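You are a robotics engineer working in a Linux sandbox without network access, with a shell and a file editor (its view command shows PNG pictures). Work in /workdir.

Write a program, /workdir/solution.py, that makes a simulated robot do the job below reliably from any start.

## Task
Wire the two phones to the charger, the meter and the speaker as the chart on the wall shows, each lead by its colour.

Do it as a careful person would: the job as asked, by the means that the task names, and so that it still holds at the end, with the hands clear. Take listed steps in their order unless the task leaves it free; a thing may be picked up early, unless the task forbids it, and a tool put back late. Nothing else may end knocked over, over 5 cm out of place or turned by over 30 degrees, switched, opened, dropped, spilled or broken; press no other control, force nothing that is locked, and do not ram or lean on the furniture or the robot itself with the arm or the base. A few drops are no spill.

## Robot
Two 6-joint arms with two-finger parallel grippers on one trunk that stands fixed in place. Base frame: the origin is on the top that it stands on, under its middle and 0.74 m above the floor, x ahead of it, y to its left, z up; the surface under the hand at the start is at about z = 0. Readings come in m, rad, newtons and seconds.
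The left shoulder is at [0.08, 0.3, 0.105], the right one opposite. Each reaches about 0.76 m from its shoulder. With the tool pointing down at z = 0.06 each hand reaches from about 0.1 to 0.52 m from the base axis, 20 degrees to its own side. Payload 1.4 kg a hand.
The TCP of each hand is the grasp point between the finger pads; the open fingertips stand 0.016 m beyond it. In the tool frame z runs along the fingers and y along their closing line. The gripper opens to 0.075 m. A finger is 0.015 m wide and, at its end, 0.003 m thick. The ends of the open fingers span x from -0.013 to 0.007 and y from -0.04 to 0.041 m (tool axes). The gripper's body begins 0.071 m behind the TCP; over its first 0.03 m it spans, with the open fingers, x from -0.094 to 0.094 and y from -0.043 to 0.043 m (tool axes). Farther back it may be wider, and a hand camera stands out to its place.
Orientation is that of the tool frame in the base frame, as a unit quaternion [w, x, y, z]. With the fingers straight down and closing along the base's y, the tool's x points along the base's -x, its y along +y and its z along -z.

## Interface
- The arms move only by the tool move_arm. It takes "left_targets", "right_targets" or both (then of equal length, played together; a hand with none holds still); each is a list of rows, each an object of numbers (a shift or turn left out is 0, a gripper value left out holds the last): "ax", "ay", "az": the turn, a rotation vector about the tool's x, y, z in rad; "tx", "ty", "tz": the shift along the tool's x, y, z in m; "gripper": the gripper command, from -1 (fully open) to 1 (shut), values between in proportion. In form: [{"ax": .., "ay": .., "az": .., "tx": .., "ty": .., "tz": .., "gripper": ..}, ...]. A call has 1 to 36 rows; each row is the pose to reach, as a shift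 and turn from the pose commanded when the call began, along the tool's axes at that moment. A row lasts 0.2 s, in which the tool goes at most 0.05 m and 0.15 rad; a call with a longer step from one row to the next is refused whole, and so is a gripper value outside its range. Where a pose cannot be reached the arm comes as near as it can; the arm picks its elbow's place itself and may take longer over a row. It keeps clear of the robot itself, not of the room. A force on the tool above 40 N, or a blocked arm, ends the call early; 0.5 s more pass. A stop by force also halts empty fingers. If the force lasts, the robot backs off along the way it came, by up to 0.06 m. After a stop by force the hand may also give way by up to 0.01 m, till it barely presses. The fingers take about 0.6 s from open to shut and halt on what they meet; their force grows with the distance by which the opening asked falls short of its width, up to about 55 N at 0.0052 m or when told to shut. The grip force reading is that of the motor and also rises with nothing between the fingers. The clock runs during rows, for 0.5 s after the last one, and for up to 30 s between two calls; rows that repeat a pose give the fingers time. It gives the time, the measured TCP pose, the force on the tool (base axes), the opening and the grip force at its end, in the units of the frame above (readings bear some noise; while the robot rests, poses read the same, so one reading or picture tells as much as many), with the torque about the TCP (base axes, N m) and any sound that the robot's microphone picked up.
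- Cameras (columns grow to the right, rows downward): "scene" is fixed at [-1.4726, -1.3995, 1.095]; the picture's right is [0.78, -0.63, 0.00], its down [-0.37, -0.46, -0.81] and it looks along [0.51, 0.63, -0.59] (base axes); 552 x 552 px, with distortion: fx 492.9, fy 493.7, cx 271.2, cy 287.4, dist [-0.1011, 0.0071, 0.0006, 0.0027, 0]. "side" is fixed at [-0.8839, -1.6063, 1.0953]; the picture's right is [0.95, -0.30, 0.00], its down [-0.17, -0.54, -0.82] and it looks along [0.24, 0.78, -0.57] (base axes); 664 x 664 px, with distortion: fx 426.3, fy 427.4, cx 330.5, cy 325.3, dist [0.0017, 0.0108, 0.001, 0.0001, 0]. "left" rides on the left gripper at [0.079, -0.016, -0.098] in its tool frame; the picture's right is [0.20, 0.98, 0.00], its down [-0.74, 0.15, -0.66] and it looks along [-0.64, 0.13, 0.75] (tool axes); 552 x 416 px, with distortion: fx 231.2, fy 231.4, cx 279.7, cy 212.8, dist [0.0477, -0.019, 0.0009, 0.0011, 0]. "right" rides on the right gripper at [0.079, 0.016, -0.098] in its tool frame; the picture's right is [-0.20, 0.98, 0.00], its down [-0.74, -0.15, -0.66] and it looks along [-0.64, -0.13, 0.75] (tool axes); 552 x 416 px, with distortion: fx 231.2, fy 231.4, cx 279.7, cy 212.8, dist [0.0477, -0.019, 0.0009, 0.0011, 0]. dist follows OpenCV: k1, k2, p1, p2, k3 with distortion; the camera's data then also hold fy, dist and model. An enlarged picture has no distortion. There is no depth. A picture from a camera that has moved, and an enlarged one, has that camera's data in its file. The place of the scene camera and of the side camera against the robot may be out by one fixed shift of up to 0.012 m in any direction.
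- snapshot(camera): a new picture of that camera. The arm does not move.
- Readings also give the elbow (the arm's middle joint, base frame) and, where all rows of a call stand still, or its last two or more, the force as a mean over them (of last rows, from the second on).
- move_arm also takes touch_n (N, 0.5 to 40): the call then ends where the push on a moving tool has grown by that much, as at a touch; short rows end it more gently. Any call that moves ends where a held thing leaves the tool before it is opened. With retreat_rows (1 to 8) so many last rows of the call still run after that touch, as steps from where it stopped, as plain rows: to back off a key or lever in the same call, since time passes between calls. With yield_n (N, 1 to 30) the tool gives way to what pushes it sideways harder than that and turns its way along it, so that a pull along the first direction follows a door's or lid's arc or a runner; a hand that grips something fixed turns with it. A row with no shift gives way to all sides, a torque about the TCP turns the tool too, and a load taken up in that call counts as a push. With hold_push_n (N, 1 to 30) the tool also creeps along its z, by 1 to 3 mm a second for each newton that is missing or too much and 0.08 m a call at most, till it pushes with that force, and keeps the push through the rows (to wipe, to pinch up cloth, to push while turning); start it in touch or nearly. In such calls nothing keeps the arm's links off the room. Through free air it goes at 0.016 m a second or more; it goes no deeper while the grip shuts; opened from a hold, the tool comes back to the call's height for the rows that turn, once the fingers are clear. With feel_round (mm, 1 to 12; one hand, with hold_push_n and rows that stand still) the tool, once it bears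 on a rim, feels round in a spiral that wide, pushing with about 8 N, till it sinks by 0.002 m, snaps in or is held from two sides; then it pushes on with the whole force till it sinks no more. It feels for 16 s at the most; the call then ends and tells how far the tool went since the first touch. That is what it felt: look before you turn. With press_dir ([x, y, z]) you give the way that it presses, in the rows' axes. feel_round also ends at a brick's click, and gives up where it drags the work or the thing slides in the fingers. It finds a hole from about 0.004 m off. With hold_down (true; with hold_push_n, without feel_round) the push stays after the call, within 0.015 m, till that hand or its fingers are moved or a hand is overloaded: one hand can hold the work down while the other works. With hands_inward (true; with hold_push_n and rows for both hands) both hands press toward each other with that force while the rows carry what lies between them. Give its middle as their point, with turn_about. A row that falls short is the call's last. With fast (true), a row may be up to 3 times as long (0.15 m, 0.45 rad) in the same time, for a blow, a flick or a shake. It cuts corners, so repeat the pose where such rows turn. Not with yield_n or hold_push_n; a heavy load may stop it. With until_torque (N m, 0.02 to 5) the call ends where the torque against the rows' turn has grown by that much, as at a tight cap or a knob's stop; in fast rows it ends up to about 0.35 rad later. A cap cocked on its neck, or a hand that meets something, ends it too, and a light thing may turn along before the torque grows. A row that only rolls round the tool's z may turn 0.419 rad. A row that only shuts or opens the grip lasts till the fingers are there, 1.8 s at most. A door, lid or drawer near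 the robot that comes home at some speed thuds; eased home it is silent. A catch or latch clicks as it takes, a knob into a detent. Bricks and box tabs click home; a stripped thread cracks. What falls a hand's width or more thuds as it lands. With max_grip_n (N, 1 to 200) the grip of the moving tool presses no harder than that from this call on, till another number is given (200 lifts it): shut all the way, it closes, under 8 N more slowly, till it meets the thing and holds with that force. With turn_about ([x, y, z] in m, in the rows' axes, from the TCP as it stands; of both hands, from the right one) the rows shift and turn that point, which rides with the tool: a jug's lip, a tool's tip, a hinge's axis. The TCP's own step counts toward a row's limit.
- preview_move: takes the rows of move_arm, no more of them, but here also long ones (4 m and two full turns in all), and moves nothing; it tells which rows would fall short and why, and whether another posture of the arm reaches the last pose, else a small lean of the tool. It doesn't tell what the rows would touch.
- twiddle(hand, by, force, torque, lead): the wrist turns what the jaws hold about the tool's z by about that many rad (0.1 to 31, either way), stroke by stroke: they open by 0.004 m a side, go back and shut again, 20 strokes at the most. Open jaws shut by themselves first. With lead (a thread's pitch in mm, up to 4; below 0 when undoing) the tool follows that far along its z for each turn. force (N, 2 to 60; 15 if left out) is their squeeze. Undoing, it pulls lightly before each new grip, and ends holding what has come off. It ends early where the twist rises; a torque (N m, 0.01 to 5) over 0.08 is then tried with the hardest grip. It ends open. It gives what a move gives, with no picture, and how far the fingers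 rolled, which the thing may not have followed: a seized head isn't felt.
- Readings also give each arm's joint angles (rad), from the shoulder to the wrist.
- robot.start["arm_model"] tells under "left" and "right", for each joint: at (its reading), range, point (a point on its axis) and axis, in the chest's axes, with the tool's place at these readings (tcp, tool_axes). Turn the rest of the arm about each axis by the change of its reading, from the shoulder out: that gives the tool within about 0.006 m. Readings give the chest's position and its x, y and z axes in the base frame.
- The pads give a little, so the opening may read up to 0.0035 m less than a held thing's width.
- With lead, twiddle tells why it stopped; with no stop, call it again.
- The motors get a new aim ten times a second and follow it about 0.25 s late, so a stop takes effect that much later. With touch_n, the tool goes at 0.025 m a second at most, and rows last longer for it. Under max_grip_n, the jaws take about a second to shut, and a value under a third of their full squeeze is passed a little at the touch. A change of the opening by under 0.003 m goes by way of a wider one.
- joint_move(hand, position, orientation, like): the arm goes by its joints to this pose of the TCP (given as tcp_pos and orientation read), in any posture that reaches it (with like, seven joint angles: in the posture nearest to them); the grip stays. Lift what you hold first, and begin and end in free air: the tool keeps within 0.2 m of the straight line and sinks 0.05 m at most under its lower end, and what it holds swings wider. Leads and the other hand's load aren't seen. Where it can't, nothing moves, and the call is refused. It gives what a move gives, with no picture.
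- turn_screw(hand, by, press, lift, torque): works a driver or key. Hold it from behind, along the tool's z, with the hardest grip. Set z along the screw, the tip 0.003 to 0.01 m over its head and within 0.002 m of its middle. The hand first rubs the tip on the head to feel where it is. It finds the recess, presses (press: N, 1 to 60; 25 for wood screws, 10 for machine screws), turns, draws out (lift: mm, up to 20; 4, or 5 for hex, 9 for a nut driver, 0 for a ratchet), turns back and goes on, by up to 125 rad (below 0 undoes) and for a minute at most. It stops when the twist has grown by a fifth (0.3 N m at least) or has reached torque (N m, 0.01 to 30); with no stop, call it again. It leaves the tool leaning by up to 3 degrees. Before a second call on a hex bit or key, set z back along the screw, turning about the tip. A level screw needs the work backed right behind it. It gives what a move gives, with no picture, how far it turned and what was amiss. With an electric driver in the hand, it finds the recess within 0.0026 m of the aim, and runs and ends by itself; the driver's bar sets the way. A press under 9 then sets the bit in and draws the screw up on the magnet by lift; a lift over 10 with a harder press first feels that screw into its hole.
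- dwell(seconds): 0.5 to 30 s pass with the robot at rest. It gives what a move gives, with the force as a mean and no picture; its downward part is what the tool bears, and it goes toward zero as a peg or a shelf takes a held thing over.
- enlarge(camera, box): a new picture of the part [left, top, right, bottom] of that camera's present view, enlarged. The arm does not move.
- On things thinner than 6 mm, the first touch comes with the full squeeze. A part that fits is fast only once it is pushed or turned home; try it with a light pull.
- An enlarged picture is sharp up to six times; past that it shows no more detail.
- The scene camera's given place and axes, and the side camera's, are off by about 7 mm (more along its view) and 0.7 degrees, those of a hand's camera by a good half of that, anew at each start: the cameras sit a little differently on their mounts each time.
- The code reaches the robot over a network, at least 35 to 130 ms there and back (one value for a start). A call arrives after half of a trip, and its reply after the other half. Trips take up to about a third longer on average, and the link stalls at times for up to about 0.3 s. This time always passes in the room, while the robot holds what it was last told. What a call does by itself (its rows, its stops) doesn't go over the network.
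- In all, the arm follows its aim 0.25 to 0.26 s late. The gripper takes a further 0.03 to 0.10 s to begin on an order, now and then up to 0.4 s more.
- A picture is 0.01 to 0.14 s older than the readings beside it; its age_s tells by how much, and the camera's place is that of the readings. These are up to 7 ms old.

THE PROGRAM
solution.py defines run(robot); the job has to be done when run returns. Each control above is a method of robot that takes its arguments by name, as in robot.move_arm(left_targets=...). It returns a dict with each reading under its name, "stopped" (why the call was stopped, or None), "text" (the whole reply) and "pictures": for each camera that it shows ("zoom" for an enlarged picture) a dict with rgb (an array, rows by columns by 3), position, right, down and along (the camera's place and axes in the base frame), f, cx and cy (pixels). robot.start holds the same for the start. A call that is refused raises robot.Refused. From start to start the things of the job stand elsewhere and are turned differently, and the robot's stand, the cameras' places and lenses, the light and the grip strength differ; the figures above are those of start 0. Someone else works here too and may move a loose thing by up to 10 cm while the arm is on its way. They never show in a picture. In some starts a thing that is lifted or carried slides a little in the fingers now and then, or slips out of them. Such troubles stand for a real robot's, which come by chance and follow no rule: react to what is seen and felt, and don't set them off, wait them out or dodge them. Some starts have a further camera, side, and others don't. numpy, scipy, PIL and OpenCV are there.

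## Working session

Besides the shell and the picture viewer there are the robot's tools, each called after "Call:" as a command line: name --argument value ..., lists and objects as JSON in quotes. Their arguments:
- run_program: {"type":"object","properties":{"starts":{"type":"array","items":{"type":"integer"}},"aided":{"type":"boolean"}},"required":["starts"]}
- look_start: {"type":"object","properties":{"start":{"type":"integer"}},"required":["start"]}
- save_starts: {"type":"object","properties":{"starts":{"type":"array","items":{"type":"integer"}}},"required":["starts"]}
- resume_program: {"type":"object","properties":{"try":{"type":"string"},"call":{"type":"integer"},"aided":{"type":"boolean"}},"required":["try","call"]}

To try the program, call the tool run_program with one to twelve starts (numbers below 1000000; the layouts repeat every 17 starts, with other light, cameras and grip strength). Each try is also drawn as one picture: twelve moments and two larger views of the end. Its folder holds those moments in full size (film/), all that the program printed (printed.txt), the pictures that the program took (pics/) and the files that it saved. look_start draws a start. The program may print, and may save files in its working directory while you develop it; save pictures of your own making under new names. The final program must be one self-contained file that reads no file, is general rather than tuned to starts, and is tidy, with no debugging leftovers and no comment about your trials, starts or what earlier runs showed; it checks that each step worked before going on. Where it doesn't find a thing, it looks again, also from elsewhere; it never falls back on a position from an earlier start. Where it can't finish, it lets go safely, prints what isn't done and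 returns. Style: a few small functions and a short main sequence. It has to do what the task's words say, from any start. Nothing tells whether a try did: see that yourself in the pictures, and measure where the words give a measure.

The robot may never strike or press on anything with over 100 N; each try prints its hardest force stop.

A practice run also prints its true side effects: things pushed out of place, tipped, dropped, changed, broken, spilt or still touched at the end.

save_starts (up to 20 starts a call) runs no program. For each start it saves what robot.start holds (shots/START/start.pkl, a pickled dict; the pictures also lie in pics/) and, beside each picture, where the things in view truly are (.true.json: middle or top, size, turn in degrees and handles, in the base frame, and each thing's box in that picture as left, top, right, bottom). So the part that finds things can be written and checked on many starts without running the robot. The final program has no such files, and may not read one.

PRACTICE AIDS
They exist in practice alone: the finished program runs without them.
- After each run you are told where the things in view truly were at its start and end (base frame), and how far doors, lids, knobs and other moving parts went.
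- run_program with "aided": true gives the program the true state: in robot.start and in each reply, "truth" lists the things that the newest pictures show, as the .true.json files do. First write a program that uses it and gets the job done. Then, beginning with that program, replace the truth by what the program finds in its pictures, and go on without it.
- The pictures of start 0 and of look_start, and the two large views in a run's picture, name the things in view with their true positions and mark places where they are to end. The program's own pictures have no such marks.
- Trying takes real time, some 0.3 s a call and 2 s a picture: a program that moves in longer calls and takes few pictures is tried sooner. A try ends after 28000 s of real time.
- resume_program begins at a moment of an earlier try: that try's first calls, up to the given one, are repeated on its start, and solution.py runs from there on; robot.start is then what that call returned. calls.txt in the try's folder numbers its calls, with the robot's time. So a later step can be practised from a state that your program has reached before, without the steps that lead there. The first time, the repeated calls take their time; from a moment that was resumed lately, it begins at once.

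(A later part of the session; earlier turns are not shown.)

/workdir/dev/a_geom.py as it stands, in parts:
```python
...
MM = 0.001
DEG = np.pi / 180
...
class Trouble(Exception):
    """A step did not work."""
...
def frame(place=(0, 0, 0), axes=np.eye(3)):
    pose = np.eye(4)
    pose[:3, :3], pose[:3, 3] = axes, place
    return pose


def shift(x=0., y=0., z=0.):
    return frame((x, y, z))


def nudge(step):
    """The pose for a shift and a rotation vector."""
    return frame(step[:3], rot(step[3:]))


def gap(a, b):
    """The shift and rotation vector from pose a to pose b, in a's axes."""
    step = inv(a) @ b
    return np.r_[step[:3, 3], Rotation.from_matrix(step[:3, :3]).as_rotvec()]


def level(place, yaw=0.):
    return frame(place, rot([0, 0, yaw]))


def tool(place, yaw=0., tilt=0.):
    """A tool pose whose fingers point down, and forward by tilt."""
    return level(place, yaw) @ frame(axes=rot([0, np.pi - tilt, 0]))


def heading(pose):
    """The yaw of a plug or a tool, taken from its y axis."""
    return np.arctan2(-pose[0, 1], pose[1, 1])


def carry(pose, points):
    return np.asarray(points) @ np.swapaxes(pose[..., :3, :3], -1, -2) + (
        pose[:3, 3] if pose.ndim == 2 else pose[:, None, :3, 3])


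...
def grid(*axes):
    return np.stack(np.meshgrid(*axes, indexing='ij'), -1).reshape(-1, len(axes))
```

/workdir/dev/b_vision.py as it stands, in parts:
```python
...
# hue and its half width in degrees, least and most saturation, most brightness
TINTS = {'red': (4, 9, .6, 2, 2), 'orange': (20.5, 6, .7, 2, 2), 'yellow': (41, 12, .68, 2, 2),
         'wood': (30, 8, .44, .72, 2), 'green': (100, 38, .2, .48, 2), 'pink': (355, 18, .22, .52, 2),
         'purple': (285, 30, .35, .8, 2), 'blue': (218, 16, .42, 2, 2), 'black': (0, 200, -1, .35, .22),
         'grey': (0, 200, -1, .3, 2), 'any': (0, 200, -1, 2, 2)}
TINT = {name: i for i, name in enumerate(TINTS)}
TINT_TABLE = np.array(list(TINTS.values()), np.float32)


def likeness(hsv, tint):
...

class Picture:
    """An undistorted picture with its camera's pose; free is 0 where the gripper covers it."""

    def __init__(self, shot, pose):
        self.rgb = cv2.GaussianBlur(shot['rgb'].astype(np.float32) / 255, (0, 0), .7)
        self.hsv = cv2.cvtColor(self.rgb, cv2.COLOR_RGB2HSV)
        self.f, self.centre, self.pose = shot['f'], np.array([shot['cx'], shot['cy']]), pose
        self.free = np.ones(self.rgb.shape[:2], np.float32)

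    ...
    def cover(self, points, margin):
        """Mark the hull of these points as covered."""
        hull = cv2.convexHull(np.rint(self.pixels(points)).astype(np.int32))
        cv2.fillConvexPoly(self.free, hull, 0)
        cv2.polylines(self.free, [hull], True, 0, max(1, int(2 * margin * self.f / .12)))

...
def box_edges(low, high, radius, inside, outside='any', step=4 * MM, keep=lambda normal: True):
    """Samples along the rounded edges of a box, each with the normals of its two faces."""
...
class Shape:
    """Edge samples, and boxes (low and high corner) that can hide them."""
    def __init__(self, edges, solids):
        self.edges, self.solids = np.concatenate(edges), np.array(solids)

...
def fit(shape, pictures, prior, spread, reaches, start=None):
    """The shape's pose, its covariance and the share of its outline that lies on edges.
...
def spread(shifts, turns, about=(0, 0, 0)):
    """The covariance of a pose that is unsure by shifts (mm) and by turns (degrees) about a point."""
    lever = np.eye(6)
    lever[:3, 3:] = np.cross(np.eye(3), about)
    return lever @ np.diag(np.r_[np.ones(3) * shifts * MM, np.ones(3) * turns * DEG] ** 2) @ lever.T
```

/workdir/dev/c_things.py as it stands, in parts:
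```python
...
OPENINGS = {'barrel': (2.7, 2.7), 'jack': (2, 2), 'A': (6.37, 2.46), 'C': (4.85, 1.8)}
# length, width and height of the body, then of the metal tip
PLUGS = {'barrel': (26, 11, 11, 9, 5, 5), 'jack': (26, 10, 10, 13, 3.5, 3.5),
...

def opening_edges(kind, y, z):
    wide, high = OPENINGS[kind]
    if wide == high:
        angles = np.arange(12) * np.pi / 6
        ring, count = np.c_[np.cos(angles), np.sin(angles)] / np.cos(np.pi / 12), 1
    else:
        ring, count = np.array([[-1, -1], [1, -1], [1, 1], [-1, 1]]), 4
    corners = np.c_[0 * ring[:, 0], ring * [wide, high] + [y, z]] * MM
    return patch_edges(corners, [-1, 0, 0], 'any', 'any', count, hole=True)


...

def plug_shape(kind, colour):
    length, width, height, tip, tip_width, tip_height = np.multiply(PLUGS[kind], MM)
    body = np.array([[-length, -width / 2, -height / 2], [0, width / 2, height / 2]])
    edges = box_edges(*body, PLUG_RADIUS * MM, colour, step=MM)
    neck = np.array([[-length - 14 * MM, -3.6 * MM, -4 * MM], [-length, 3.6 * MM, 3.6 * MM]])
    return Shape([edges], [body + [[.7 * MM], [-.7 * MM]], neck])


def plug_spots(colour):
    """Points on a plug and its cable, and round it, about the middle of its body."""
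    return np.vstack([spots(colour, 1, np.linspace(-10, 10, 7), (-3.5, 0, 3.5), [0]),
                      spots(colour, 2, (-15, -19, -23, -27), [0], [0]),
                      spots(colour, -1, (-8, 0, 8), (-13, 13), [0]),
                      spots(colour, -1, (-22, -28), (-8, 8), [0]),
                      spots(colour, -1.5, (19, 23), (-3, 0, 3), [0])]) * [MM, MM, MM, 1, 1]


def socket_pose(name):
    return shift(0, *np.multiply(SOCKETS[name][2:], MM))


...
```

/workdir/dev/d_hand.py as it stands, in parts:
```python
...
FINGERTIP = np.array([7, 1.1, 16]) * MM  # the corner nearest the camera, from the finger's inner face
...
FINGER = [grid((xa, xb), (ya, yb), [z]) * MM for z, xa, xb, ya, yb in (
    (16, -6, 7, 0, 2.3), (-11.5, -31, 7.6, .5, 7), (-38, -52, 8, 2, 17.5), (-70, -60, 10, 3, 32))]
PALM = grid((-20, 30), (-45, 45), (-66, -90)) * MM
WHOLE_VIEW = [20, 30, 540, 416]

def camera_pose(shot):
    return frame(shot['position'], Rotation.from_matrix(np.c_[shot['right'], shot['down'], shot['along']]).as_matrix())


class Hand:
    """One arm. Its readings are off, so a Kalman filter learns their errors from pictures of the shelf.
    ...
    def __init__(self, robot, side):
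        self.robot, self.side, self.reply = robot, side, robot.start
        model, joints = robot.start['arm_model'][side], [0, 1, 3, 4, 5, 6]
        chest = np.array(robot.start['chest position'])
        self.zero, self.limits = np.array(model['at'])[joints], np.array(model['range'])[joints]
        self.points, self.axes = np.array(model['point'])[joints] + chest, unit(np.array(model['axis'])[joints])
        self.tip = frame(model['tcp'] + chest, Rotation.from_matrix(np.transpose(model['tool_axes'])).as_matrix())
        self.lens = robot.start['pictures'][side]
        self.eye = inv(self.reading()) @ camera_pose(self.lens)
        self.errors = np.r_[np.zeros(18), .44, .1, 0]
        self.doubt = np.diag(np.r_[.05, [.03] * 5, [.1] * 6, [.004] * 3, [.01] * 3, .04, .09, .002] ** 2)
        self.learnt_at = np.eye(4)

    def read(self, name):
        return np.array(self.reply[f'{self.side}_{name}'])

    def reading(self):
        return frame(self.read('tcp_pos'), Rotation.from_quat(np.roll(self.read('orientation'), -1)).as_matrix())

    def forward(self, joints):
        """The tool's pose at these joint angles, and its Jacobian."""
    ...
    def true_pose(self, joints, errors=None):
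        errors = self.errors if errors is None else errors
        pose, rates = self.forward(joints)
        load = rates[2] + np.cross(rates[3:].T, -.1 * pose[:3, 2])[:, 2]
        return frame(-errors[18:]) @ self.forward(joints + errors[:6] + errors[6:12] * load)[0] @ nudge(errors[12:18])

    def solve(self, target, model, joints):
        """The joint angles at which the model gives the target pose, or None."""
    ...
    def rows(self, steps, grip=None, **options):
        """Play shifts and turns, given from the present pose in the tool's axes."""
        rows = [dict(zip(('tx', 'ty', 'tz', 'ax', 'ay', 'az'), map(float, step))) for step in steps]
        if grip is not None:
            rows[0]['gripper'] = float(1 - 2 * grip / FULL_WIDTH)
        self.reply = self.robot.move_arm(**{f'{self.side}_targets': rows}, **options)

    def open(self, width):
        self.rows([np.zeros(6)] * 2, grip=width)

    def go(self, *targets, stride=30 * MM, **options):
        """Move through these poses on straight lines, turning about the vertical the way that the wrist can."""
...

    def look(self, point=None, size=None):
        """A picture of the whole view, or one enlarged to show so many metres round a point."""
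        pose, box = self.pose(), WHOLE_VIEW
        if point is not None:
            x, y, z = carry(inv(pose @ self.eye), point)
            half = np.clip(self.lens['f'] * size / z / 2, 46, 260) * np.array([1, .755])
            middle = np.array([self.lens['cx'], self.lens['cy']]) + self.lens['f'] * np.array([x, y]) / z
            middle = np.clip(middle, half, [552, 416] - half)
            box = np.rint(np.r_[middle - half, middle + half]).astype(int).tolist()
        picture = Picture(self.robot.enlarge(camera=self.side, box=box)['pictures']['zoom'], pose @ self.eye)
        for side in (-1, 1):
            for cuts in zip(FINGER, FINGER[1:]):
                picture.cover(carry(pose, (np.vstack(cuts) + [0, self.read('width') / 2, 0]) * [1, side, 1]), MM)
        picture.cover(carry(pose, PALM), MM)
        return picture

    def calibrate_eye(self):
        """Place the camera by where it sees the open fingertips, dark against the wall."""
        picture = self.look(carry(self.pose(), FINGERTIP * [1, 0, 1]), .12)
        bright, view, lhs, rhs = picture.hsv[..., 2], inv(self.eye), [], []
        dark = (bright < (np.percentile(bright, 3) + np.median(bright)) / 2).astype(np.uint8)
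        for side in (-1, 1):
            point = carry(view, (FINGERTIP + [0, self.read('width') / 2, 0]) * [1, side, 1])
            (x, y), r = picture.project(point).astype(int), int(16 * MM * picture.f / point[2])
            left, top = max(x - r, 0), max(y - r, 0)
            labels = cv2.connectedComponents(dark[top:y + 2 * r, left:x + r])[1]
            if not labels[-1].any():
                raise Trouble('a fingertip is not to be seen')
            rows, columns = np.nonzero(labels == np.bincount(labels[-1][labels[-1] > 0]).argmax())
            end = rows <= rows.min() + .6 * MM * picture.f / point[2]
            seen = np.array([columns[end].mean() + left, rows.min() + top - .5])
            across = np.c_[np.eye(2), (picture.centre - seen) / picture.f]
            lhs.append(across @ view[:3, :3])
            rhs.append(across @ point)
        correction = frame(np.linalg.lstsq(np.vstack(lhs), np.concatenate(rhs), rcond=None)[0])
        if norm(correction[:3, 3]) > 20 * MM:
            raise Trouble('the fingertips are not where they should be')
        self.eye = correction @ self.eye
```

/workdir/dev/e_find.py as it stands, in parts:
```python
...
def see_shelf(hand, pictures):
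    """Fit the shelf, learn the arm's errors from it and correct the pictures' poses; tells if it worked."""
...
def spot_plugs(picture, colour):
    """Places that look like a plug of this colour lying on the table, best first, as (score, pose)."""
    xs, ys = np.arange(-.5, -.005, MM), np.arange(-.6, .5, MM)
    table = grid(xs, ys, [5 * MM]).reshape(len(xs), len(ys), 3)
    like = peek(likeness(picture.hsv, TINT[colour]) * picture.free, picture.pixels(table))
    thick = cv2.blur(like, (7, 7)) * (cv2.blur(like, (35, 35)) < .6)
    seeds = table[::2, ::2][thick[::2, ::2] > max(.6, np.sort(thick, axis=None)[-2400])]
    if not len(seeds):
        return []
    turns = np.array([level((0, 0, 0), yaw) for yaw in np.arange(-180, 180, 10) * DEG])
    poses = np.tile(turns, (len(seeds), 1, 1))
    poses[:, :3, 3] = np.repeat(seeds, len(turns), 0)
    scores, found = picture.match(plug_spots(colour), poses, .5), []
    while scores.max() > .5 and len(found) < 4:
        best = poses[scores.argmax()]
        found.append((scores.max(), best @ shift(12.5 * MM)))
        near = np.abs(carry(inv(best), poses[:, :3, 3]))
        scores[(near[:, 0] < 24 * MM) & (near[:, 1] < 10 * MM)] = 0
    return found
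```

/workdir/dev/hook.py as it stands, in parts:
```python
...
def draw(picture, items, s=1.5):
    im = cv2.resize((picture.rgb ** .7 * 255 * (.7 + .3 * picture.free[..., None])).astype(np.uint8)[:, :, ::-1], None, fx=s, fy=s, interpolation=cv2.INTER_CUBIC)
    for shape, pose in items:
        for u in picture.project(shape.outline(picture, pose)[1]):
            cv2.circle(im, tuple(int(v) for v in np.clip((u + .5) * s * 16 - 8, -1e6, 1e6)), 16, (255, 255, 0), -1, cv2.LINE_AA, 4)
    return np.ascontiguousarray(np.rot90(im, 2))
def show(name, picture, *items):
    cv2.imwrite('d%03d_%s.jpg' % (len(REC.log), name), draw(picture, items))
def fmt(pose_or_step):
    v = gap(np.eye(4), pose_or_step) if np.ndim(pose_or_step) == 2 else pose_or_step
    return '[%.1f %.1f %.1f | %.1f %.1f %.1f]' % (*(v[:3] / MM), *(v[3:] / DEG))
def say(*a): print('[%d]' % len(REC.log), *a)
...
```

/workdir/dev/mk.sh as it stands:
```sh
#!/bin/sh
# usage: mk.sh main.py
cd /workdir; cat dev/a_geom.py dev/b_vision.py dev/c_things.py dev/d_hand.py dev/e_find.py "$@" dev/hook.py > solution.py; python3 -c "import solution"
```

View /workdir/tmp/a.png

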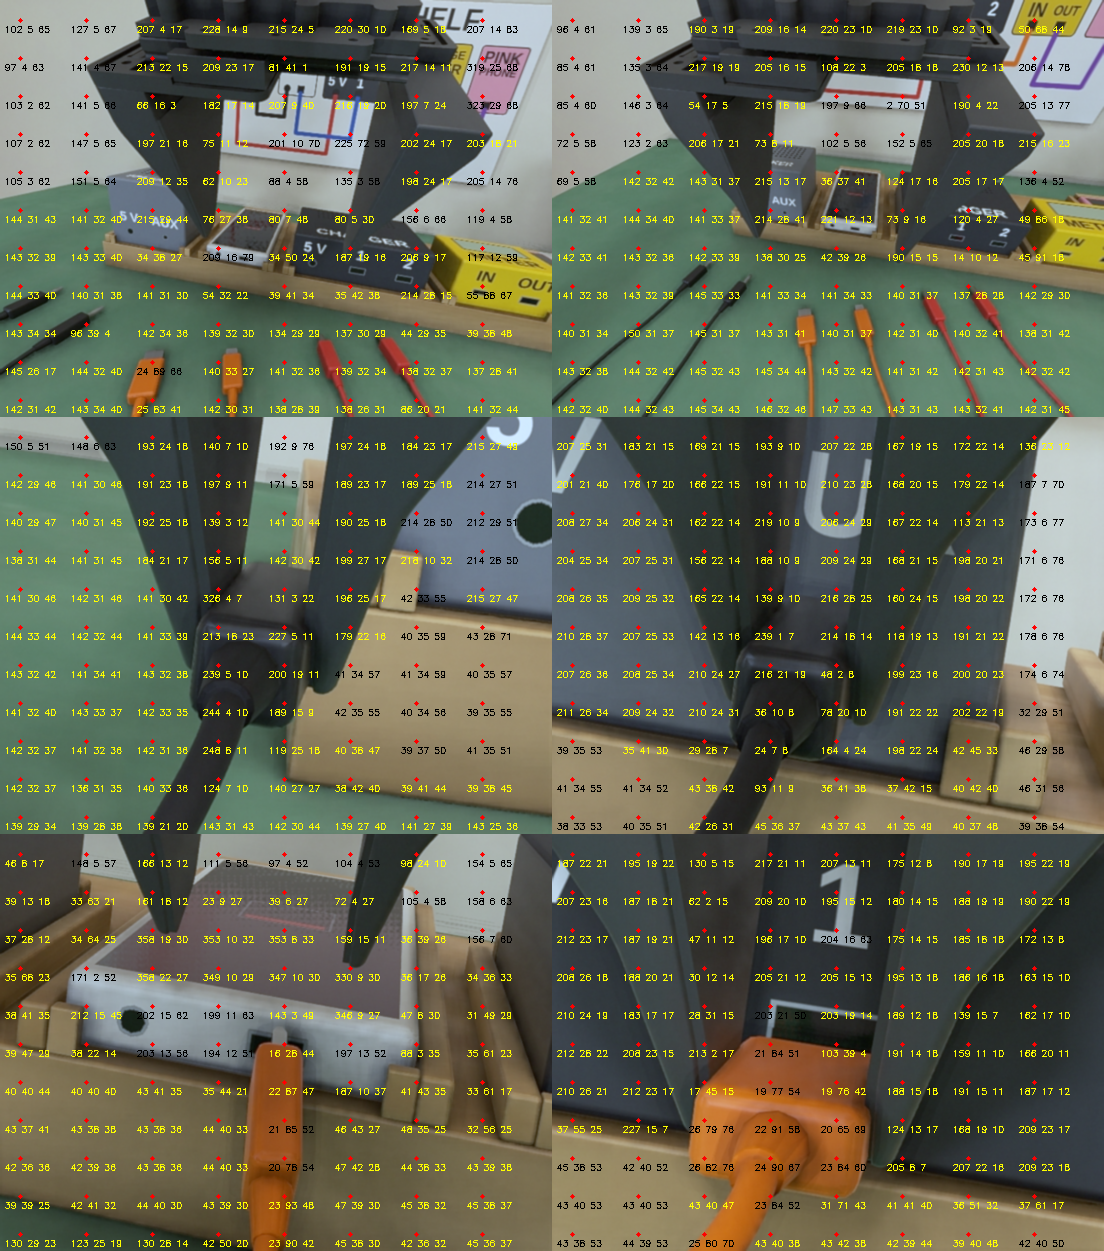

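```bash
cd /workdir && python3 - <<'EOF'
import re
s=open('dev/b_vision.py').read()
a=s.index("TINTS = {"); b=s.index("TINT = {name")
s=s[:a]+"""TINTS = {'red': (3, 9, .5, 2, 2), 'orange': (22, 7, .58, 2, 2), 'yellow': (48, 9, .6, 2, 2),
         'wood': (37, 8, .28, .62, 2), 'green': (122, 30, .18, .48, 2), 'pink': (342, 18, .18, .48, 2),
         'purple': (275, 22, .3, 2, 2), 'blue': (223, 14, .38, 2, 2), 'black': (0, 200, -1, .21, .3),
         'grey': (0, 200, -1, .26, 2), 'any': (0, 200, -1, 2, 2)}
"""+s[b:]
s=s.replace("""TINT_TABLE = np.array(list(TINTS.values()), np.float32)
""","""TINT_TABLE = np.array(list(TINTS.values()), np.float32)
TABLE_COLOUR = np.float32([.285, .4, .295])  # pictures are balanced so that the green table has this colour
""")
s=s.replace('''class Picture:''','''def balance(rgb, gains):
    """Gains that give the table its standard colour; the given ones if it is hardly in view."""
    some = cv2.blur(rgb.astype(np.float32), (5, 5))[::4, ::4]
    hsv = cv2.cvtColor(some, cv2.COLOR_RGB2HSV)
    table = some[(np.abs(hsv[..., 0] - 105) < 40) & (hsv[..., 1] > .22) & (hsv[..., 2] > .6 * hsv[..., 2].mean())]
    if gains is None:
        return TABLE_COLOUR / np.median(table, 0)
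    if len(table) < .1 * hsv[..., 0].size:
        return gains
    return gains * TABLE_COLOUR[1] / (gains[1] * np.median(table[:, 1]))


class Picture:''')
s=s.replace("def __init__(self, shot, pose):\n        self.rgb = cv2.GaussianBlur(shot['rgb'].astype(np.float32) / 255, (0, 0), .7)","def __init__(self, shot, pose, gains):\n        self.rgb = cv2.GaussianBlur(shot['rgb'] * gains, (0, 0), .7)")
open('dev/b_vision.py','w').write(s)
s=open('dev/c_things.py').read()
a=s.index("# length, width and height of the body"); b=s.index("def opening_edges")
s=s[:a]+"""# width and height of the body, length of the metal tip
PLUGS = {'barrel': (11, 11, 10), 'jack': (10, 10, 14), 'A': (16, 9, 9), 'C': (13, 8, 7)}
BODY = 26 * MM
MIDDLE = np.array([-BODY / 2, 0, 0])


"""+s[b:]
a=s.index("def plug_shape"); b=s.index("def plug_spots")
s=s[:a]+"""def plug_shape(kind, colour):
    width, height, _ = np.multiply(PLUGS[kind], MM)
    body = np.array([[-BODY, -width / 2, -height / 2], [0, width / 2, height / 2]])
    neck = np.array([[-BODY - 14 * MM, -3.6 * MM, -4 * MM], [-BODY, 3.6 * MM, 3.6 * MM]])
    return Shape([box_edges(*body, 2 * MM, colour, step=MM)], [body + [[.8 * MM], [-.8 * MM]], neck])


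"""+s[b:]
open('dev/c_things.py','w').write(s)
s=open('dev/d_hand.py').read()
s=s.replace("        self.eye = inv(self.reading()) @ camera_pose(self.lens)\n","        self.eye = inv(self.reading()) @ camera_pose(self.lens)\n        self.gains = balance(self.lens['rgb'], None)\n")
a=s.index("        picture = Picture(self.robot.enlarge"); b=s.index("    def calibrate_eye")
s=s[:a]+'''        shot = self.robot.enlarge(camera=self.side, box=box)['pictures']['zoom']
        self.gains = balance(shot['rgb'], self.gains)
        return self.hide_fingers(Picture(shot, pose @ self.eye, self.gains))

    def hide_fingers(self, picture, sides=(-1, 1)):
        pose = picture.pose @ inv(self.eye)
        picture.free[:] = 1
        picture.cover(carry(pose, PALM), MM)
        for side in sides:
            for cuts in zip(FINGER, FINGER[1:]):
                picture.cover(carry(pose, (np.vstack(cuts) + [0, self.read('width') / 2, 0]) * [1, side, 1]), .7 * MM)
        return picture

'''+s[b:]
s=s.replace('''    def look(self, point''','''    def glide(self, step, run_up):
        """Move by a small step, but arrive along run_up, so that every joint's friction acts as last time."""
        joints = self.joints()
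        origin, pose = self.forward(joints)[0], self.true_pose(joints) @ nudge(step)
        end, start = (self.solve(frame(way) @ pose, self.true_pose, joints) for way in ((0, 0, 0), -run_up))
        if end is None or start is None:
            raise Trouble('a place is out of reach')
        way = np.copysign(np.maximum(np.abs(end - start), JOINT_SLACK), end - start)
        self.rows([gap(origin, self.forward(end - t * way)[0]) for t in (1, 1, .7, .45, .25, .1, 0, 0)])

    def look(self, point''')
s=s.replace("WHOLE_VIEW =","JOINT_SLACK = .025  # a turn that takes up a joint's friction and play\nWHOLE_VIEW =")
open('dev/d_hand.py','w').write(s)
s=open('dev/e_find.py').read()
s=s.replace("shift(12.5 * MM)","shift(BODY / 2)")
open('dev/e_find.py','w').write(s)
EOF
cat > dev/x3.py <<'EOF'
REPLAY=()
TILT=40*DEG
def grasp_pose(kind,tilt=TILT,back=18*MM):
    R=tool((0,0,0),0,tilt)
    return shift(-back,0,(-PLUGS[kind][1]/2+.7)*MM)@R@frame(-FINGERTIP*[1,0,1])
def prepare(hand,s):
    p=hand.pose()[:3,3]
    hand.go(tool(p+[-.04,-s*.03,.1],0,40*DEG),tool(p+[-.04,-s*.08,.2],0,80*DEG)); hand.calibrate_eye(); say(hand.side,'eye',hand.eye[:3,3]*1000)
    hand.go(tool(p+[-.08,-s*.2,.06],0,35*DEG))
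    for i,(x,y,z,yaw,tilt) in enumerate([(None,)*5,(-.1,0,.12,0,30),(-.06,.12,.08,15,40),(-.13,.04,.08,-25,45),(-.15,.06,.14,20,20),(-.06,0,.075,0,35)]):
        if x is not None: hand.go(tool((x,-hand.errors[19]+s*(y+.03),z),s*yaw*DEG,tilt*DEG))
        pic=hand.look(); before=hand.pose(); ok=see_shelf(hand,[pic]); say(ok,fmt(gap(before@hand.eye,pic.pose)),hand.errors[18:]*1000)
def st(hand,tag=''): say(tag,fmt(hand.pose()@inv(tool((0,0,0),0,TILT))),'F',hand.read('ft_force'),'w %.1f'%(hand.read('width')*1000),hand.reply['stopped'])
def pick(hand,kind,colour,plug):
    shape=plug_shape(kind,colour); mid=MIDDLE; w=PLUGS[kind][0]*MM
    plug=level([*plug[:2,3],PLUGS[kind][1]/2*MM],heading(plug))
    for up,tilt,sp,re in ((.05,15,spread((4,4,3),(2,2,10),mid),(6,4,2,1)),(.025,40,spread(2,2,mid),(3,2,1))):
        hand.go(shift(z=up)@level(plug[:3,3],heading(plug))@grasp_pose(kind,tilt*DEG))
        pic=hand.look(carry(plug,mid),.07); p2,C,q=fit(shape,[pic],plug,sp,re); say('plug',fmt(p2),fmt(gap(plug,p2)),round(q,2)); plug=p2; show('plug',pic,(shape,plug))
    hand.open(w+.016)
    target=level(plug[:3,3],heading(plug))@grasp_pose(kind)
    hand.go(shift(z=.012)@target)
    hand.go(target,stride=.006); say('miss',fmt(gap(hand.pose(),target)))
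    hand.open(0); st(hand,'shut')
    hand.go(shift(z=.03)@hand.pose(),stride=.015)
    return see_held(hand,kind,colour,inv(grasp_pose(kind)))
def see_held(hand,kind,colour,held,pic=None,quiet=False):
    shape=plug_shape(kind,colour); mid=MIDDLE
    pic=pic or hand.look(carry(hand.pose()@held,mid),.045); T=pic.pose@inv(hand.eye)
    if colour!='black': hand.hide_fingers(pic,[np.sign(hand.eye[1,3])])
    p,C,q=fit(shape,[pic],T@held,spread((2,.7,1.5),(1,4,1),mid),(3,2,1,1)); new=inv(T)@p
    if not quiet: say('held',fmt(grasp_pose(kind)@new),round(q,2)); show('held',pic,(shape,p))
    hand.hide_fingers(pic)
    return new
def aim(hand,kind,colour,S,held,zoom=False):
    pics=[hand.look(S[:3,3],.2)]+([hand.look(S[:3,3],.055)] if zoom else [])
    for pic in pics: pic.cover(carry(hand.pose()@held,grid((-.04,0),(-.008,.008),(-.006,.006))),MM)
    ok=see_shelf(hand,pics); T=pics[0].pose@inv(hand.eye)
    if zoom and colour!='black': h2=see_held(hand,kind,colour,held,pics[1])
    return T,gap(S,T@held@shift(PLUGS[kind][2]*MM))
def trials(hand,kind,colour,socket,held,cases):
    S=socket_pose(socket); tip=PLUGS[kind][2]*MM; shape=plug_shape(kind,colour)
    hand.go(S@shift(-.06,0,0)@inv(held))
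    hand.go(shift(-.045,S[1,3],.028)@inv(held)); held=see_held(hand,kind,colour,held)
    hand.go(S@shift(-tip-.02)@inv(held)); T,e=aim(hand,kind,colour,S,held)
    for dy,dz,how in cases:
        goal=S@shift(-tip-.003,dy*MM,dz*MM)@inv(held); o=[]
        for i in range(5):
            hand.glide(gap(T,goal),np.array([.02,0,0])); T,e=aim(hand,kind,colour,S,held); o.append('%.1f %.1f %.1f'%tuple(e[:3]*1000))
            if abs(e[1:3]-[dy*MM,dz*MM]).max()<.0004: break
        say('case',dy,dz,how,'aim:',' > '.join(o))
        d=T[:3,:3].T@[1,0,0]; go=np.r_[d,0,0,0]; z=[np.zeros(6)]
        if how=='plain':
            for k in range(3):
                n=(tip+.006,.012,.012)[k]; hand.rows([go*n*t for t in np.arange(1,7)/6]+[go*n]); T,e=aim(hand,kind,colour,S,held); say('  tip',fmt(e),hand.read('ft_force'))
        elif how=='hold': hand.rows(z*20,hold_push_n=12,press_dir=d.tolist())
        elif how=='yield': hand.rows(z*20,hold_push_n=12,press_dir=d.tolist(),yield_n=1)
        elif how=='feel': hand.rows(z*5,hold_push_n=12,press_dir=d.tolist(),feel_round=3)
        st(hand,'  end t=%.0f'%hand.reply['clock']); T,e=aim(hand,kind,colour,S,held,True); say('  tip',fmt(e))
        for k in range(4):
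            hand.rows([-go*.015*t for t in np.arange(1,5)/4]+[-go*.015]); say('  pull',hand.read('ft_force'),'%.1f'%(1000*(hand.pose()@held@shift(tip))[0,3]))
            if (hand.pose()@held@shift(tip))[0,3]<-.004: break
        hand.go(shift(-.045,S[1,3],.028)@inv(held)); held=see_held(hand,kind,colour,held)
        hand.go(S@shift(-tip-.02)@inv(held)); T,e=aim(hand,kind,colour,S,held)
    return held
def drop(hand,held,p):
    hand.go(shift(z=.03)@p@inv(held),shift(z=.002)@p@inv(held)); hand.open(.03); hand.go(shift(z=.04)@hand.pose()); hand.open(.075)
def find(hand,colour,y):
    hand.go(tool((-.13,y,.15),0,12*DEG)); pic=hand.look(); f=spot_plugs(pic,colour); say(colour,[(round(float(s),2),fmt(p)) for s,p in f]); show(colour,pic,*[(plug_shape('C',colour),p) for s,p in f]); return [p for s,p in f if s>.7]
def run(robot):
    L,R=Hand(robot,'left'),Hand(robot,'right')
    R.go(tool((-.14,-.45,.14),0,20*DEG))
    prepare(L,1)
    cases=[(0,0,'plain'),(0,0,'hold'),(0,0,'yield'),(1.2,0,'hold'),(0,1.2,'hold'),(0,-1.2,'hold'),(2.5,1.5,'feel')]
    p=min(find(L,'orange',.08),key=lambda p:p[1,3])
    drop(L,trials(L,'C','orange','white phone USB',pick(L,'C','orange',p),cases),p)
    p=max(find(L,'black',.2),key=lambda p:p[1,3])
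    drop(L,trials(L,'jack','black','speaker AUX',pick(L,'jack','black',p),cases),p)
EOF
sed -i 's/(picture.rgb \*\* .7 \* 255/(np.clip(picture.rgb,0,1) ** .8 * 255/' dev/hook.py; dev/mk.sh dev/x3.py
```

```text
(no output)
```

Call:
run_program --starts '[0]' --aided true

```text
start 0: the program ran to its end; ended at 388 s after 323 calls; force stops 0; side effects: none; picture: runs/011_start0/film.png
truly, at the start (base frame, m): black lead middle [0.278, 0.228, 0.002]; black plug middle [0.386, 0.232, 0.005], turned -102.0 degrees; black plug middle [0.374, 0.179, 0.005], turned -102.0 degrees; orange lead middle [0.263, 0.038, 0.002]; orange plug middle [0.35, 0.099, 0.005], turned -70.0 degrees; red lead middle [0.308, -0.079, 0.003]; red plug middle [0.413, -0.07, 0.006], turned -72.0 degrees; purple lead middle [0.187, -0.07, 0.002]; blue lead middle [0.271, -0.258, 0.002]; blue plug middle [0.375, -0.25, 0.004], turned -101.0 degrees; blue plug middle [0.367, -0.303, 0.005], turned -101.0 degrees; pink phone middle [0.531, -0.263, 0.038], turned -90.0 degrees; test speaker middle [0.499, 0.175, 0.066], turned -90.0 degrees; red swivel cap middle [0.308, -0.38, 0.007], turned -90.0 degrees; charge meter middle [0.494, -0.166, 0.052], turned -90.0 degrees; guide disc middle [0.46, -0.435, 0.009], turned -90.0 degrees
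truly, at the end (base frame, m): black lead middle [0.301, 0.178, 0.002]; black plug middle [0.391, 0.23, 0.005], turned -84.0 degrees; black plug middle [0.415, 0.168, 0.005], turned -76.0 degrees; orange lead middle [0.286, 0.089, 0.002]; orange plug middle [0.398, 0.147, 0.005], turned -70.0 degrees; red lead middle [0.308, -0.079, 0.003]; red plug middle [0.413, -0.07, 0.006], turned -72.0 degrees; purple lead middle [0.187, -0.07, 0.002]; blue lead middle [0.271, -0.258, 0.002]; blue plug middle [0.375, -0.25, 0.004], turned -101.0 degrees; blue plug middle [0.367, -0.303, 0.005], turned -101.0 degrees; red swivel cap middle [0.308, -0.38, 0.007], turned -90.0 degrees; test speaker middle [0.499, 0.175, 0.066], turned -90.0 degrees; yellow swivel cap middle [0.26, -0.38, 0.007], turned -90.0 degrees; purple swivel cap middle [0.308, -0.428, 0.007], turned -90.0 degrees; blue swivel cap middle [0.26, -0.428, 0.007], turned -90.0 degrees
 0 0 hold aim: -4.2 1.3 0.5 > -3.0 -0.1 0.8 > -2.1 -0.4 0.6 > -3.0 0.1 -0.8 > -2.4 -0.0 0.3
[221]   end t=268 [-23.1 154.7 54.4 | 1.5 -5.8 -1.3] F [-11.5   1.3   8. ] w 9.0 None
[223]   tip [12.6 1.0 -2.6 | 1.6 3.6 -1.8]
[224]   pull [-3.9  0.1  4.3] 13.4
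[225]   pull [ 4.6 -0.6 -0.4] 11.5
[226]   pull [-0.2 -0.3 -0.2] -5.2
[228] held [-0.9 2.2 0.1 | 0.1 6.9 -0.0] 0.52
[240] case 0 0 yield aim: -2.9 0.4 -0.8 > -4.0 -0.7 -0.4 > -3.6 0.7 -0.2 > -3.3 -0.1 -1.5 > -2.7 -0.1 1.1
[241]   end t=292 [-21.1 154.8 56.7 | 1.5 -2.1 -1.6] F [-12.3   1.1   6.2] w 9.0 None
[243]   tip [14.0 1.1 0.1 | 1.5 5.1 -1.9]
[244]   pull [-2.5 -0.5  1.9] 14.6
[245]   pull [ 4.7 -1.8 -3.7] 12.5
[246]   pull [ 0.9 -1.   0.9] 1.8
[247]   pull [ 1.1 -0.5 -0.4] -14.9
[249] held [-2.3 3.7 -0.7 | 0.3 11.5 0.3] 0.5
[257] case 1.2 0 hold aim: -5.0 0.6 2.0 > -2.7 0.9 -0.8 > -3.2 1.1 0.3
[258]   end t=312 [-25.1 154.5 53.3 | 1.4 -8.6 -1.1] F [-12.1   1.3   7.9] w 9.0 None
[260]   tip [10.3 2.8 -1.6 | 1.7 3.1 -1.0]
[261]   pull [-2.2  0.9  3.1] 10.7
[262]   pull [ 4.9 -0.6 -3.3] 8.6
[263]   pull [0.6 0.  0. ] -10.9
[265] held [-1.8 4.2 -1.1 | 0.3 11.9 -0.2] 0.65
[277] case 0 1.2 hold aim: -3.8 0.4 1.9 > -2.7 0.1 1.8 > -2.1 -0.6 2.3 > -4.0 1.3 -1.2 > -2.8 -1.5 2.3
[278]   end t=335 [-31.5 149.1 41.1 | 1.3 -5.9 -1.9] F [-13.7   0.3   6.3] w 9.0 None
[280]   tip [3.7 -2.9 -16.3 | 1.8 6.2 -2.4]
[281]   pull [-2.4 -1.1  1.5] 4.2
[282]   pull [-0.1  1.   0.1] 4.1
[283]   pull [ 0.4 -1.9  0. ] -7.3
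[285] held [-2.0 4.5 -0.7 | 0.2 11.0 -0.1] 0.58
[291] case 0 -1.2 hold aim: -2.8 -0.1 2.3 > -3.4 0.4 -1.2
[292]   end t=352 [-32.1 151.5 50.1 | 1.7 -8.2 -0.7] F [-14.4   1.5   8. ] w 9.0 None
[294]   tip [3.6 0.8 -4.7 | 2.0 2.9 -0.9]
[295]   pull [-0.3 -0.8  0.5] 3.5
[296]   pull [0.2 0.4 0.2] -5.3
[298] held [-1.8 4.6 0.1 | 0.1 10.6 0.0] 0.62
[310] case 2.5 1.5 feel aim: -2.4 2.3 3.3 > -4.0 2.0 1.2 > -3.1 3.7 2.3 > -2.6 2.2 2.0 > -1.6 1.3 2.1
  ![311] the left tool went since the first touch: [0.0032, 0.0002, 0.0011]
  ![311] stopped in row 5 (left hand): it sank and bears again, or is held from two sides; the commanded pose is now the measured one
[311]   end t=377 [-27.0 154.0 53.6 | 2.7 -8.4 -0.6] F [ 2.3 -0.5 -2. ] w 9.0 stopped in row 5 (left hand): it sank and bears again, or is held from two sides; the commanded pose is now the measured one
[313]   tip [10.4 3.7 -0.4 | 2.7 2.3 -0.4]
[314]   pull [ 3.  -0.2 -0.8] 4.3
[315]   pull [ 0.1 -0.9  0.1] -16.7
[317] held [-1.1 4.6 0.8 | -0.1 11.4 -0.0] 0.61
```

```bash
cd /workdir; cut -c1-260 runs/011_start0/printed.txt | head -130
```

```text
[3] left eye [ 80.26 -16.13 -95.66]
[5] True [100.2 4.5 -17.3 | -2.1 -0.7 -1.1] [472.94   0.74   0.48]
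[7] True [0.7 -1.0 1.8 | 0.1 -0.1 0.1] [475.16   0.61   0.57]
[9] True [-0.9 1.4 -0.8 | 0.2 -0.2 -0.3] [472.44   0.42   0.57]
[11] True [3.0 -0.5 -0.5 | 0.0 0.1 0.4] [470.3    0.07   0.47]
[13] True [-0.7 -0.1 0.2 | -0.0 0.3 -0.3] [470.76   0.42   0.55]
[15] True [1.5 0.7 2.0 | 0.1 -0.0 -0.0] [471.33   1.68   0.59]
[17] orange [(1.0, '[-103.8 102.4 5.0 | 0.0 0.0 20.0]'), (1.0, '[-87.8 52.4 5.0 | 0.0 0.0 20.0]')]
[19] plug [-85.1 51.0 3.1 | 0.1 0.0 19.9] [2.1 -2.3 -0.9 | 0.1 0.0 -0.1] 1.0
[21] plug [-84.2 50.5 3.8 | -0.0 -0.4 20.1] [0.6 -0.8 0.7 | -0.2 -0.4 0.2] 1.0
[24] miss [0.7 0.2 0.1 | -0.1 0.2 0.0]
[25] shut [-105.1 42.3 17.7 | -0.1 -0.2 20.1] F [0.2 0.4 0.5] w 11.8 None
[27] held [0.4 0.8 -1.0 | -0.0 -0.1 0.0] 0.77
[30] held [1.2 0.9 -1.2 | -0.1 -0.3 -0.0] 0.82
[42] case 0 0 plain aim: -3.8 -0.7 -2.5 > -2.5 -0.5 1.5 > -4.1 0.5 -0.4 > -2.8 0.3 -0.4 > -1.8 -0.4 0.8
[44]   tip [3.6 -0.7 -0.4 | 0.5 0.9 -0.9] [-3.1  0.6  2.1]
[46]   tip [4.3 -0.8 -0.5 | 1.3 2.7 -1.8] [-7.   2.5  2.2]
[48]   tip [6.0 -0.5 -0.6 | 1.8 4.5 -2.7] [-8.4  1.1  5.1]
[48]   end t=54 [-23.1 69.5 52.8 | 2.0 4.7 -1.9] F [-8.4  1.1  5.1] w 11.8 None
[50] held [0.7 0.8 -1.0 | -0.1 -0.4 -0.1] 0.74
[50]   tip [5.9 -0.5 -0.5 | 1.8 4.5 -2.7]
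[51]   pull [-2.5 -0.3  4.3] 6.4
[52]   pull [ 0.6 -0.4  0.2] 5.1
[53]   pull [ 1.1 -0.3 -0.6] -6.6
[55] held [0.9 0.9 -1.1 | -0.0 -0.4 -0.0] 0.95
[67] case 0 0 hold aim: -3.4 0.6 -1.3 > -3.3 0.9 1.5 > -4.0 -1.1 -0.9 > -2.8 1.2 -0.2 > -2.3 -0.8 0.5
[68]   end t=78 [-24.3 68.6 48.3 | 1.8 7.7 -2.7] F [-11.6   1.9   6.7] w 11.8 None
[70] held [0.8 0.9 -1.0 | -0.1 -0.5 0.1] 0.97
[70]   tip [3.4 -2.1 -6.9 | 1.7 7.3 -3.1]
[71]   pull [-6.4  0.1  5. ] 3.7
[72]   pull [-2.3 -0.4  1.7] 3.2
[73]   pull [ 0.1 -0.3 -0.5] -0.4
[74]   pull [ 0.5 -0.9 -0.2] -13.4
[76] held [0.9 0.9 -1.1 | 0.0 -0.5 -0.0] 0.95
[88] case 0 0 yield aim: -4.3 0.7 -1.6 > -2.8 -0.9 -0.1 > -4.0 1.2 0.1 > -1.9 -0.4 -0.5 > -3.9 0.3 -0.0
[89]   end t=103 [-21.5 70.1 54.2 | 2.1 7.4 -2.5] F [-12.7   2.9   5.8] w 11.8 None
[91] held [0.6 0.8 -1.1 | -0.0 -0.1 -0.0] 0.72
[91]   tip [5.9 -0.3 -0.6 | 2.0 7.2 -3.0]
[92]   pull [-4.4 -0.4  3.9] 6.6
[93]   pull [-0.3 -0.5  0.5] 6.2
[94]   pull [ 4.3 -2.1 -1.3] 3.5
[95]   pull [-1.1  1.1  0.4] -10.7
[97] held [0.5 0.8 -0.9 | 0.1 -0.5 0.1] 0.95
[109] case 1.2 0 hold aim: -3.0 2.1 -0.6 > -3.2 0.7 0.6 > -2.6 1.3 -1.1 > -3.4 1.0 0.8 > -2.7 1.1 0.3
  ![110] heard: snap
[110]   end t=129 [-19.3 70.3 53.1 | 1.2 6.5 -3.0] F [-11.9   1.8   7.2] w 11.8 None
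[112] held [0.4 0.7 -0.9 | 0.1 -0.5 -0.1] 0.88
[112]   tip [8.1 -0.5 -0.6 | 1.2 6.2 -3.5]
[113]   pull [-5.3 -0.4  6. ] 8.8
[114]   pull [-1.4  0.2  2. ] 8.2
[115]   pull [ 3.7 -1.  -1.1] 5.8
[116]   pull [ 6.6  0.3 -5.1] 3.7
  ![117] heard: pop
[118] held [0.3 0.8 -0.9 | 0.1 -0.5 -0.0] 0.92
[128] case 0 1.2 hold aim: -2.3 1.3 1.6 > -3.1 -1.0 1.1 > -3.3 0.5 1.7 > -3.8 0.1 1.2
  ![129] heard: snap
[129]   end t=152 [-19.3 70.5 53.0 | 1.7 6.3 -2.5] F [-11.8   1.8   7.8] w 11.8 None
[131] held [0.4 0.7 -0.9 | 0.1 -0.6 -0.1] 0.9
[131]   tip [7.9 -0.4 -0.5 | 1.7 5.9 -2.7]
[132]   pull [-5.6  0.3  5.5] 8.6
[133]   pull [-1.6 -0.1  1.8] 8.1
[134]   pull [ 3.3  0.  -1.7] 5.7
[135]   pull [10.3 -2.6 -5.2] 2.6
  ![136] heard: pop
[137] held [0.3 0.8 -0.9 | 0.2 -0.6 -0.0] 0.92
[143] case 0 -1.2 hold aim: -2.1 -0.9 0.2 > -4.2 -0.3 -1.6
  ![144] heard: snap
[144]   end t=170 [-19.9 69.7 52.9 | 1.4 6.0 -2.7] F [-12.1   1.8   7.2] w 11.8 None
[146] held [0.3 0.7 -0.8 | 0.1 -0.8 -0.1] 0.92
[146]   tip [8.0 -0.6 -0.6 | 1.4 5.6 -3.3]
[147]   pull [-5.6  0.5  5.8] 8.3
[148]   pull [-0.6 -0.6  2.8] 8.0
[149]   pull [ 2.6 -1.   0.7] 5.6
[150]   pull [ 8.2 -1.6 -4.2] 3.5
  ![151] heard: pop
[152] held [0.2 0.7 -0.8 | 0.2 -0.9 -0.0] 0.92
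[158] case 2.5 1.5 feel aim: -2.4 3.2 1.1 > -3.2 2.1 1.4
  ![159] the left tool went since the first touch: [0.0021, -0.0022, 0.0029]
[159]   end t=202 [-23.4 69.6 50.5 | 2.4 12.3 -3.8] F [-9.6 -0.3  4.8] w 11.8 None
[161] held [0.6 0.8 -0.8 | 0.1 -1.2 -0.0] 0.97
[161]   tip [2.3 -0.7 -7.3 | 2.6 11.6 -4.2]
[162]   pull [-7.1  0.2  4.1] 2.4
[163]   pull [-3.1 -0.1  1.3] 2.2
[164]   pull [-1.   0.2 -0.9] 2.0
[165]   pull [0.4 1.1 0.9] -2.1
[167] held [0.3 0.8 -0.7 | 0.1 -1.2 0.0] 0.87
[175] black [(0.84, '[-83.2 179.7 5.0 | 0.0 0.0 -10.0]'), (0.78, '[-69.2 231.7 5.0 | 0.0 0.0 -10.0]')]
[177] plug [-67.7 230.9 -0.8 | 4.5 0.6 -12.3] [1.7 -0.5 -5.8 | 4.4 1.0 -2.3] 0.94
[179] plug [-64.3 229.5 0.4 | 0.9 -0.7 -12.0] [3.6 -0.6 1.4 | -3.5 -1.6 0.3] 0.92
[182] miss [1.9 0.0 0.5 | -0.1 -0.0 -0.0]
[183] shut [-85.2 234.4 14.7 | 0.2 -0.1 -12.0] F [-0.8 -0.6  1.6] w 8.8 None
[185] held [-0.8 0.6 -2.0 | 0.1 3.1 0.0] 1.0
[188] held [-1.0 1.1 -2.1 | 0.1 6.4 -0.2] 0.43
[194] case 0 0 plain aim: -3.2 1.5 3.8 > -3.1 0.3 0.0
[196]   tip [8.9 0.2 -2.0 | 0.4 1.2 -0.7] [-5.3  0.2  2.3]
[198]   tip [12.6 0.2 -2.0 | 1.1 2.7 -1.0] [-8.7  0.6  4.5]
  ![199] heard: snap
[200]   tip [17.9 0.1 -2.0 | 1.4 4.0 -1.4] [-13.1   1.1   9.6]
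[200]   end t=243 [-17.7 154.7 56.1 | 1.5 -2.6 -0.9] F [-13.1   1.1   9.6] w 9.0 None
[202]   tip [17.9 0.1 -2.0 | 1.4 3.9 -1.4]
[203]   pull [-3.2 -0.1  4.6] 18.3
[204]   pull [ 2.7  0.2 -1.2] 16.4
  ![205] heard: pop
[205]   pull [ 1.5 -0.1 -0.8] 0.5
[206]   pull [-0.1  0.4 -0.7] -15.4
[208] held [-1.4 2.0 -2.1 | 0.2 9.1 -0.1] 0.58
[220] case 0 0 hold aim: -4.2 1.3 0.5 > -3.0 -0.1 0.8 > -2.1 -0.4 0.6 > -3.0 0.1 -0.8 > -2.4 -0.0 0.3
[221]   end t=268 [-23.1 154.7 54.4 | 1.5 -5.8 -1.3] F [-11.5   1.3   8. ] w 9.0 None
[223]   tip [12.6 1.0 -2.6 | 1.6 3.6 -1.8]
[224]   pull [-3.9  0.1  4.3] 13.4
[225]   pull [ 4.6 -0.6 -0.4] 11.5
[226]   pull [-0.2 -0.3 -0.2] -5.2
[228] held [-0.9 2.2 0.1 | 0.1 6.9 -0.0] 0.52
[240] case 0 0 yield aim: -2.9 0.4 -0.8 > -4.0 -0.7 -0.4 > -3.6 0.7 -0.2 > -3.3 -0.1 -1.5 > -2.7 -0.1 1.1
[241]   end t=292 [-21.1 154.8 56.7 | 1.5 -2.1 -1.6] F [-12.3   1.1   6.2] w 9.0 None
[243]   tip [14.0 1.1 0.1 | 1.5 5.1 -1.9]
[244]   pull [-2.5 -0.5  1.9] 14.6
[245]   pull [ 4.7 -1.8 -3.7] 12.5
[246]   pull [ 0.9 -1.   0.9] 1.8
[247]   pull [ 1.1 -0.5 -0.4] -14.9
[249] held [-2.3 3.7 -0.7 | 0.3 11.5 0.3] 0.5
[257] case 1.2 0 hold aim: -5.0 0.6 2.0 > -2.7 0.9 -0.8 > -3.2 1.1 0.3
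[258]   end t=312 [-25.1 154.5 53.3 | 1.4 -8.6 -1.1] F [-12.1   1.3   7.9] w 9.0 None
[260]   tip [10.3 2.8 -1.6 | 1.7 3.1 -1.0]
[261]   pull [-2.2  0.9  3.1] 10.7
[262]   pull [ 4.9 -0.6 -3.3] 8.6
[263]   pull [0.6 0.  0. ] -10.9
[265] held [-1.8 4.2 -1.1 | 0.3 11.9 -0.2] 0.65
[277] case 0 1.2 hold aim: -3.8 0.4 1.9 > -2.7 0.1 1.8 > -2.1 -0.6 2.3 > -4.0 1.3 -1.2 > -2.8 -1.5 2.3
[278]   end t=335 [-31.5 149.1 41.1 | 1.3 -5.9 -1.9] F [-13.7   0.3   6.3] w 9.0 None
```

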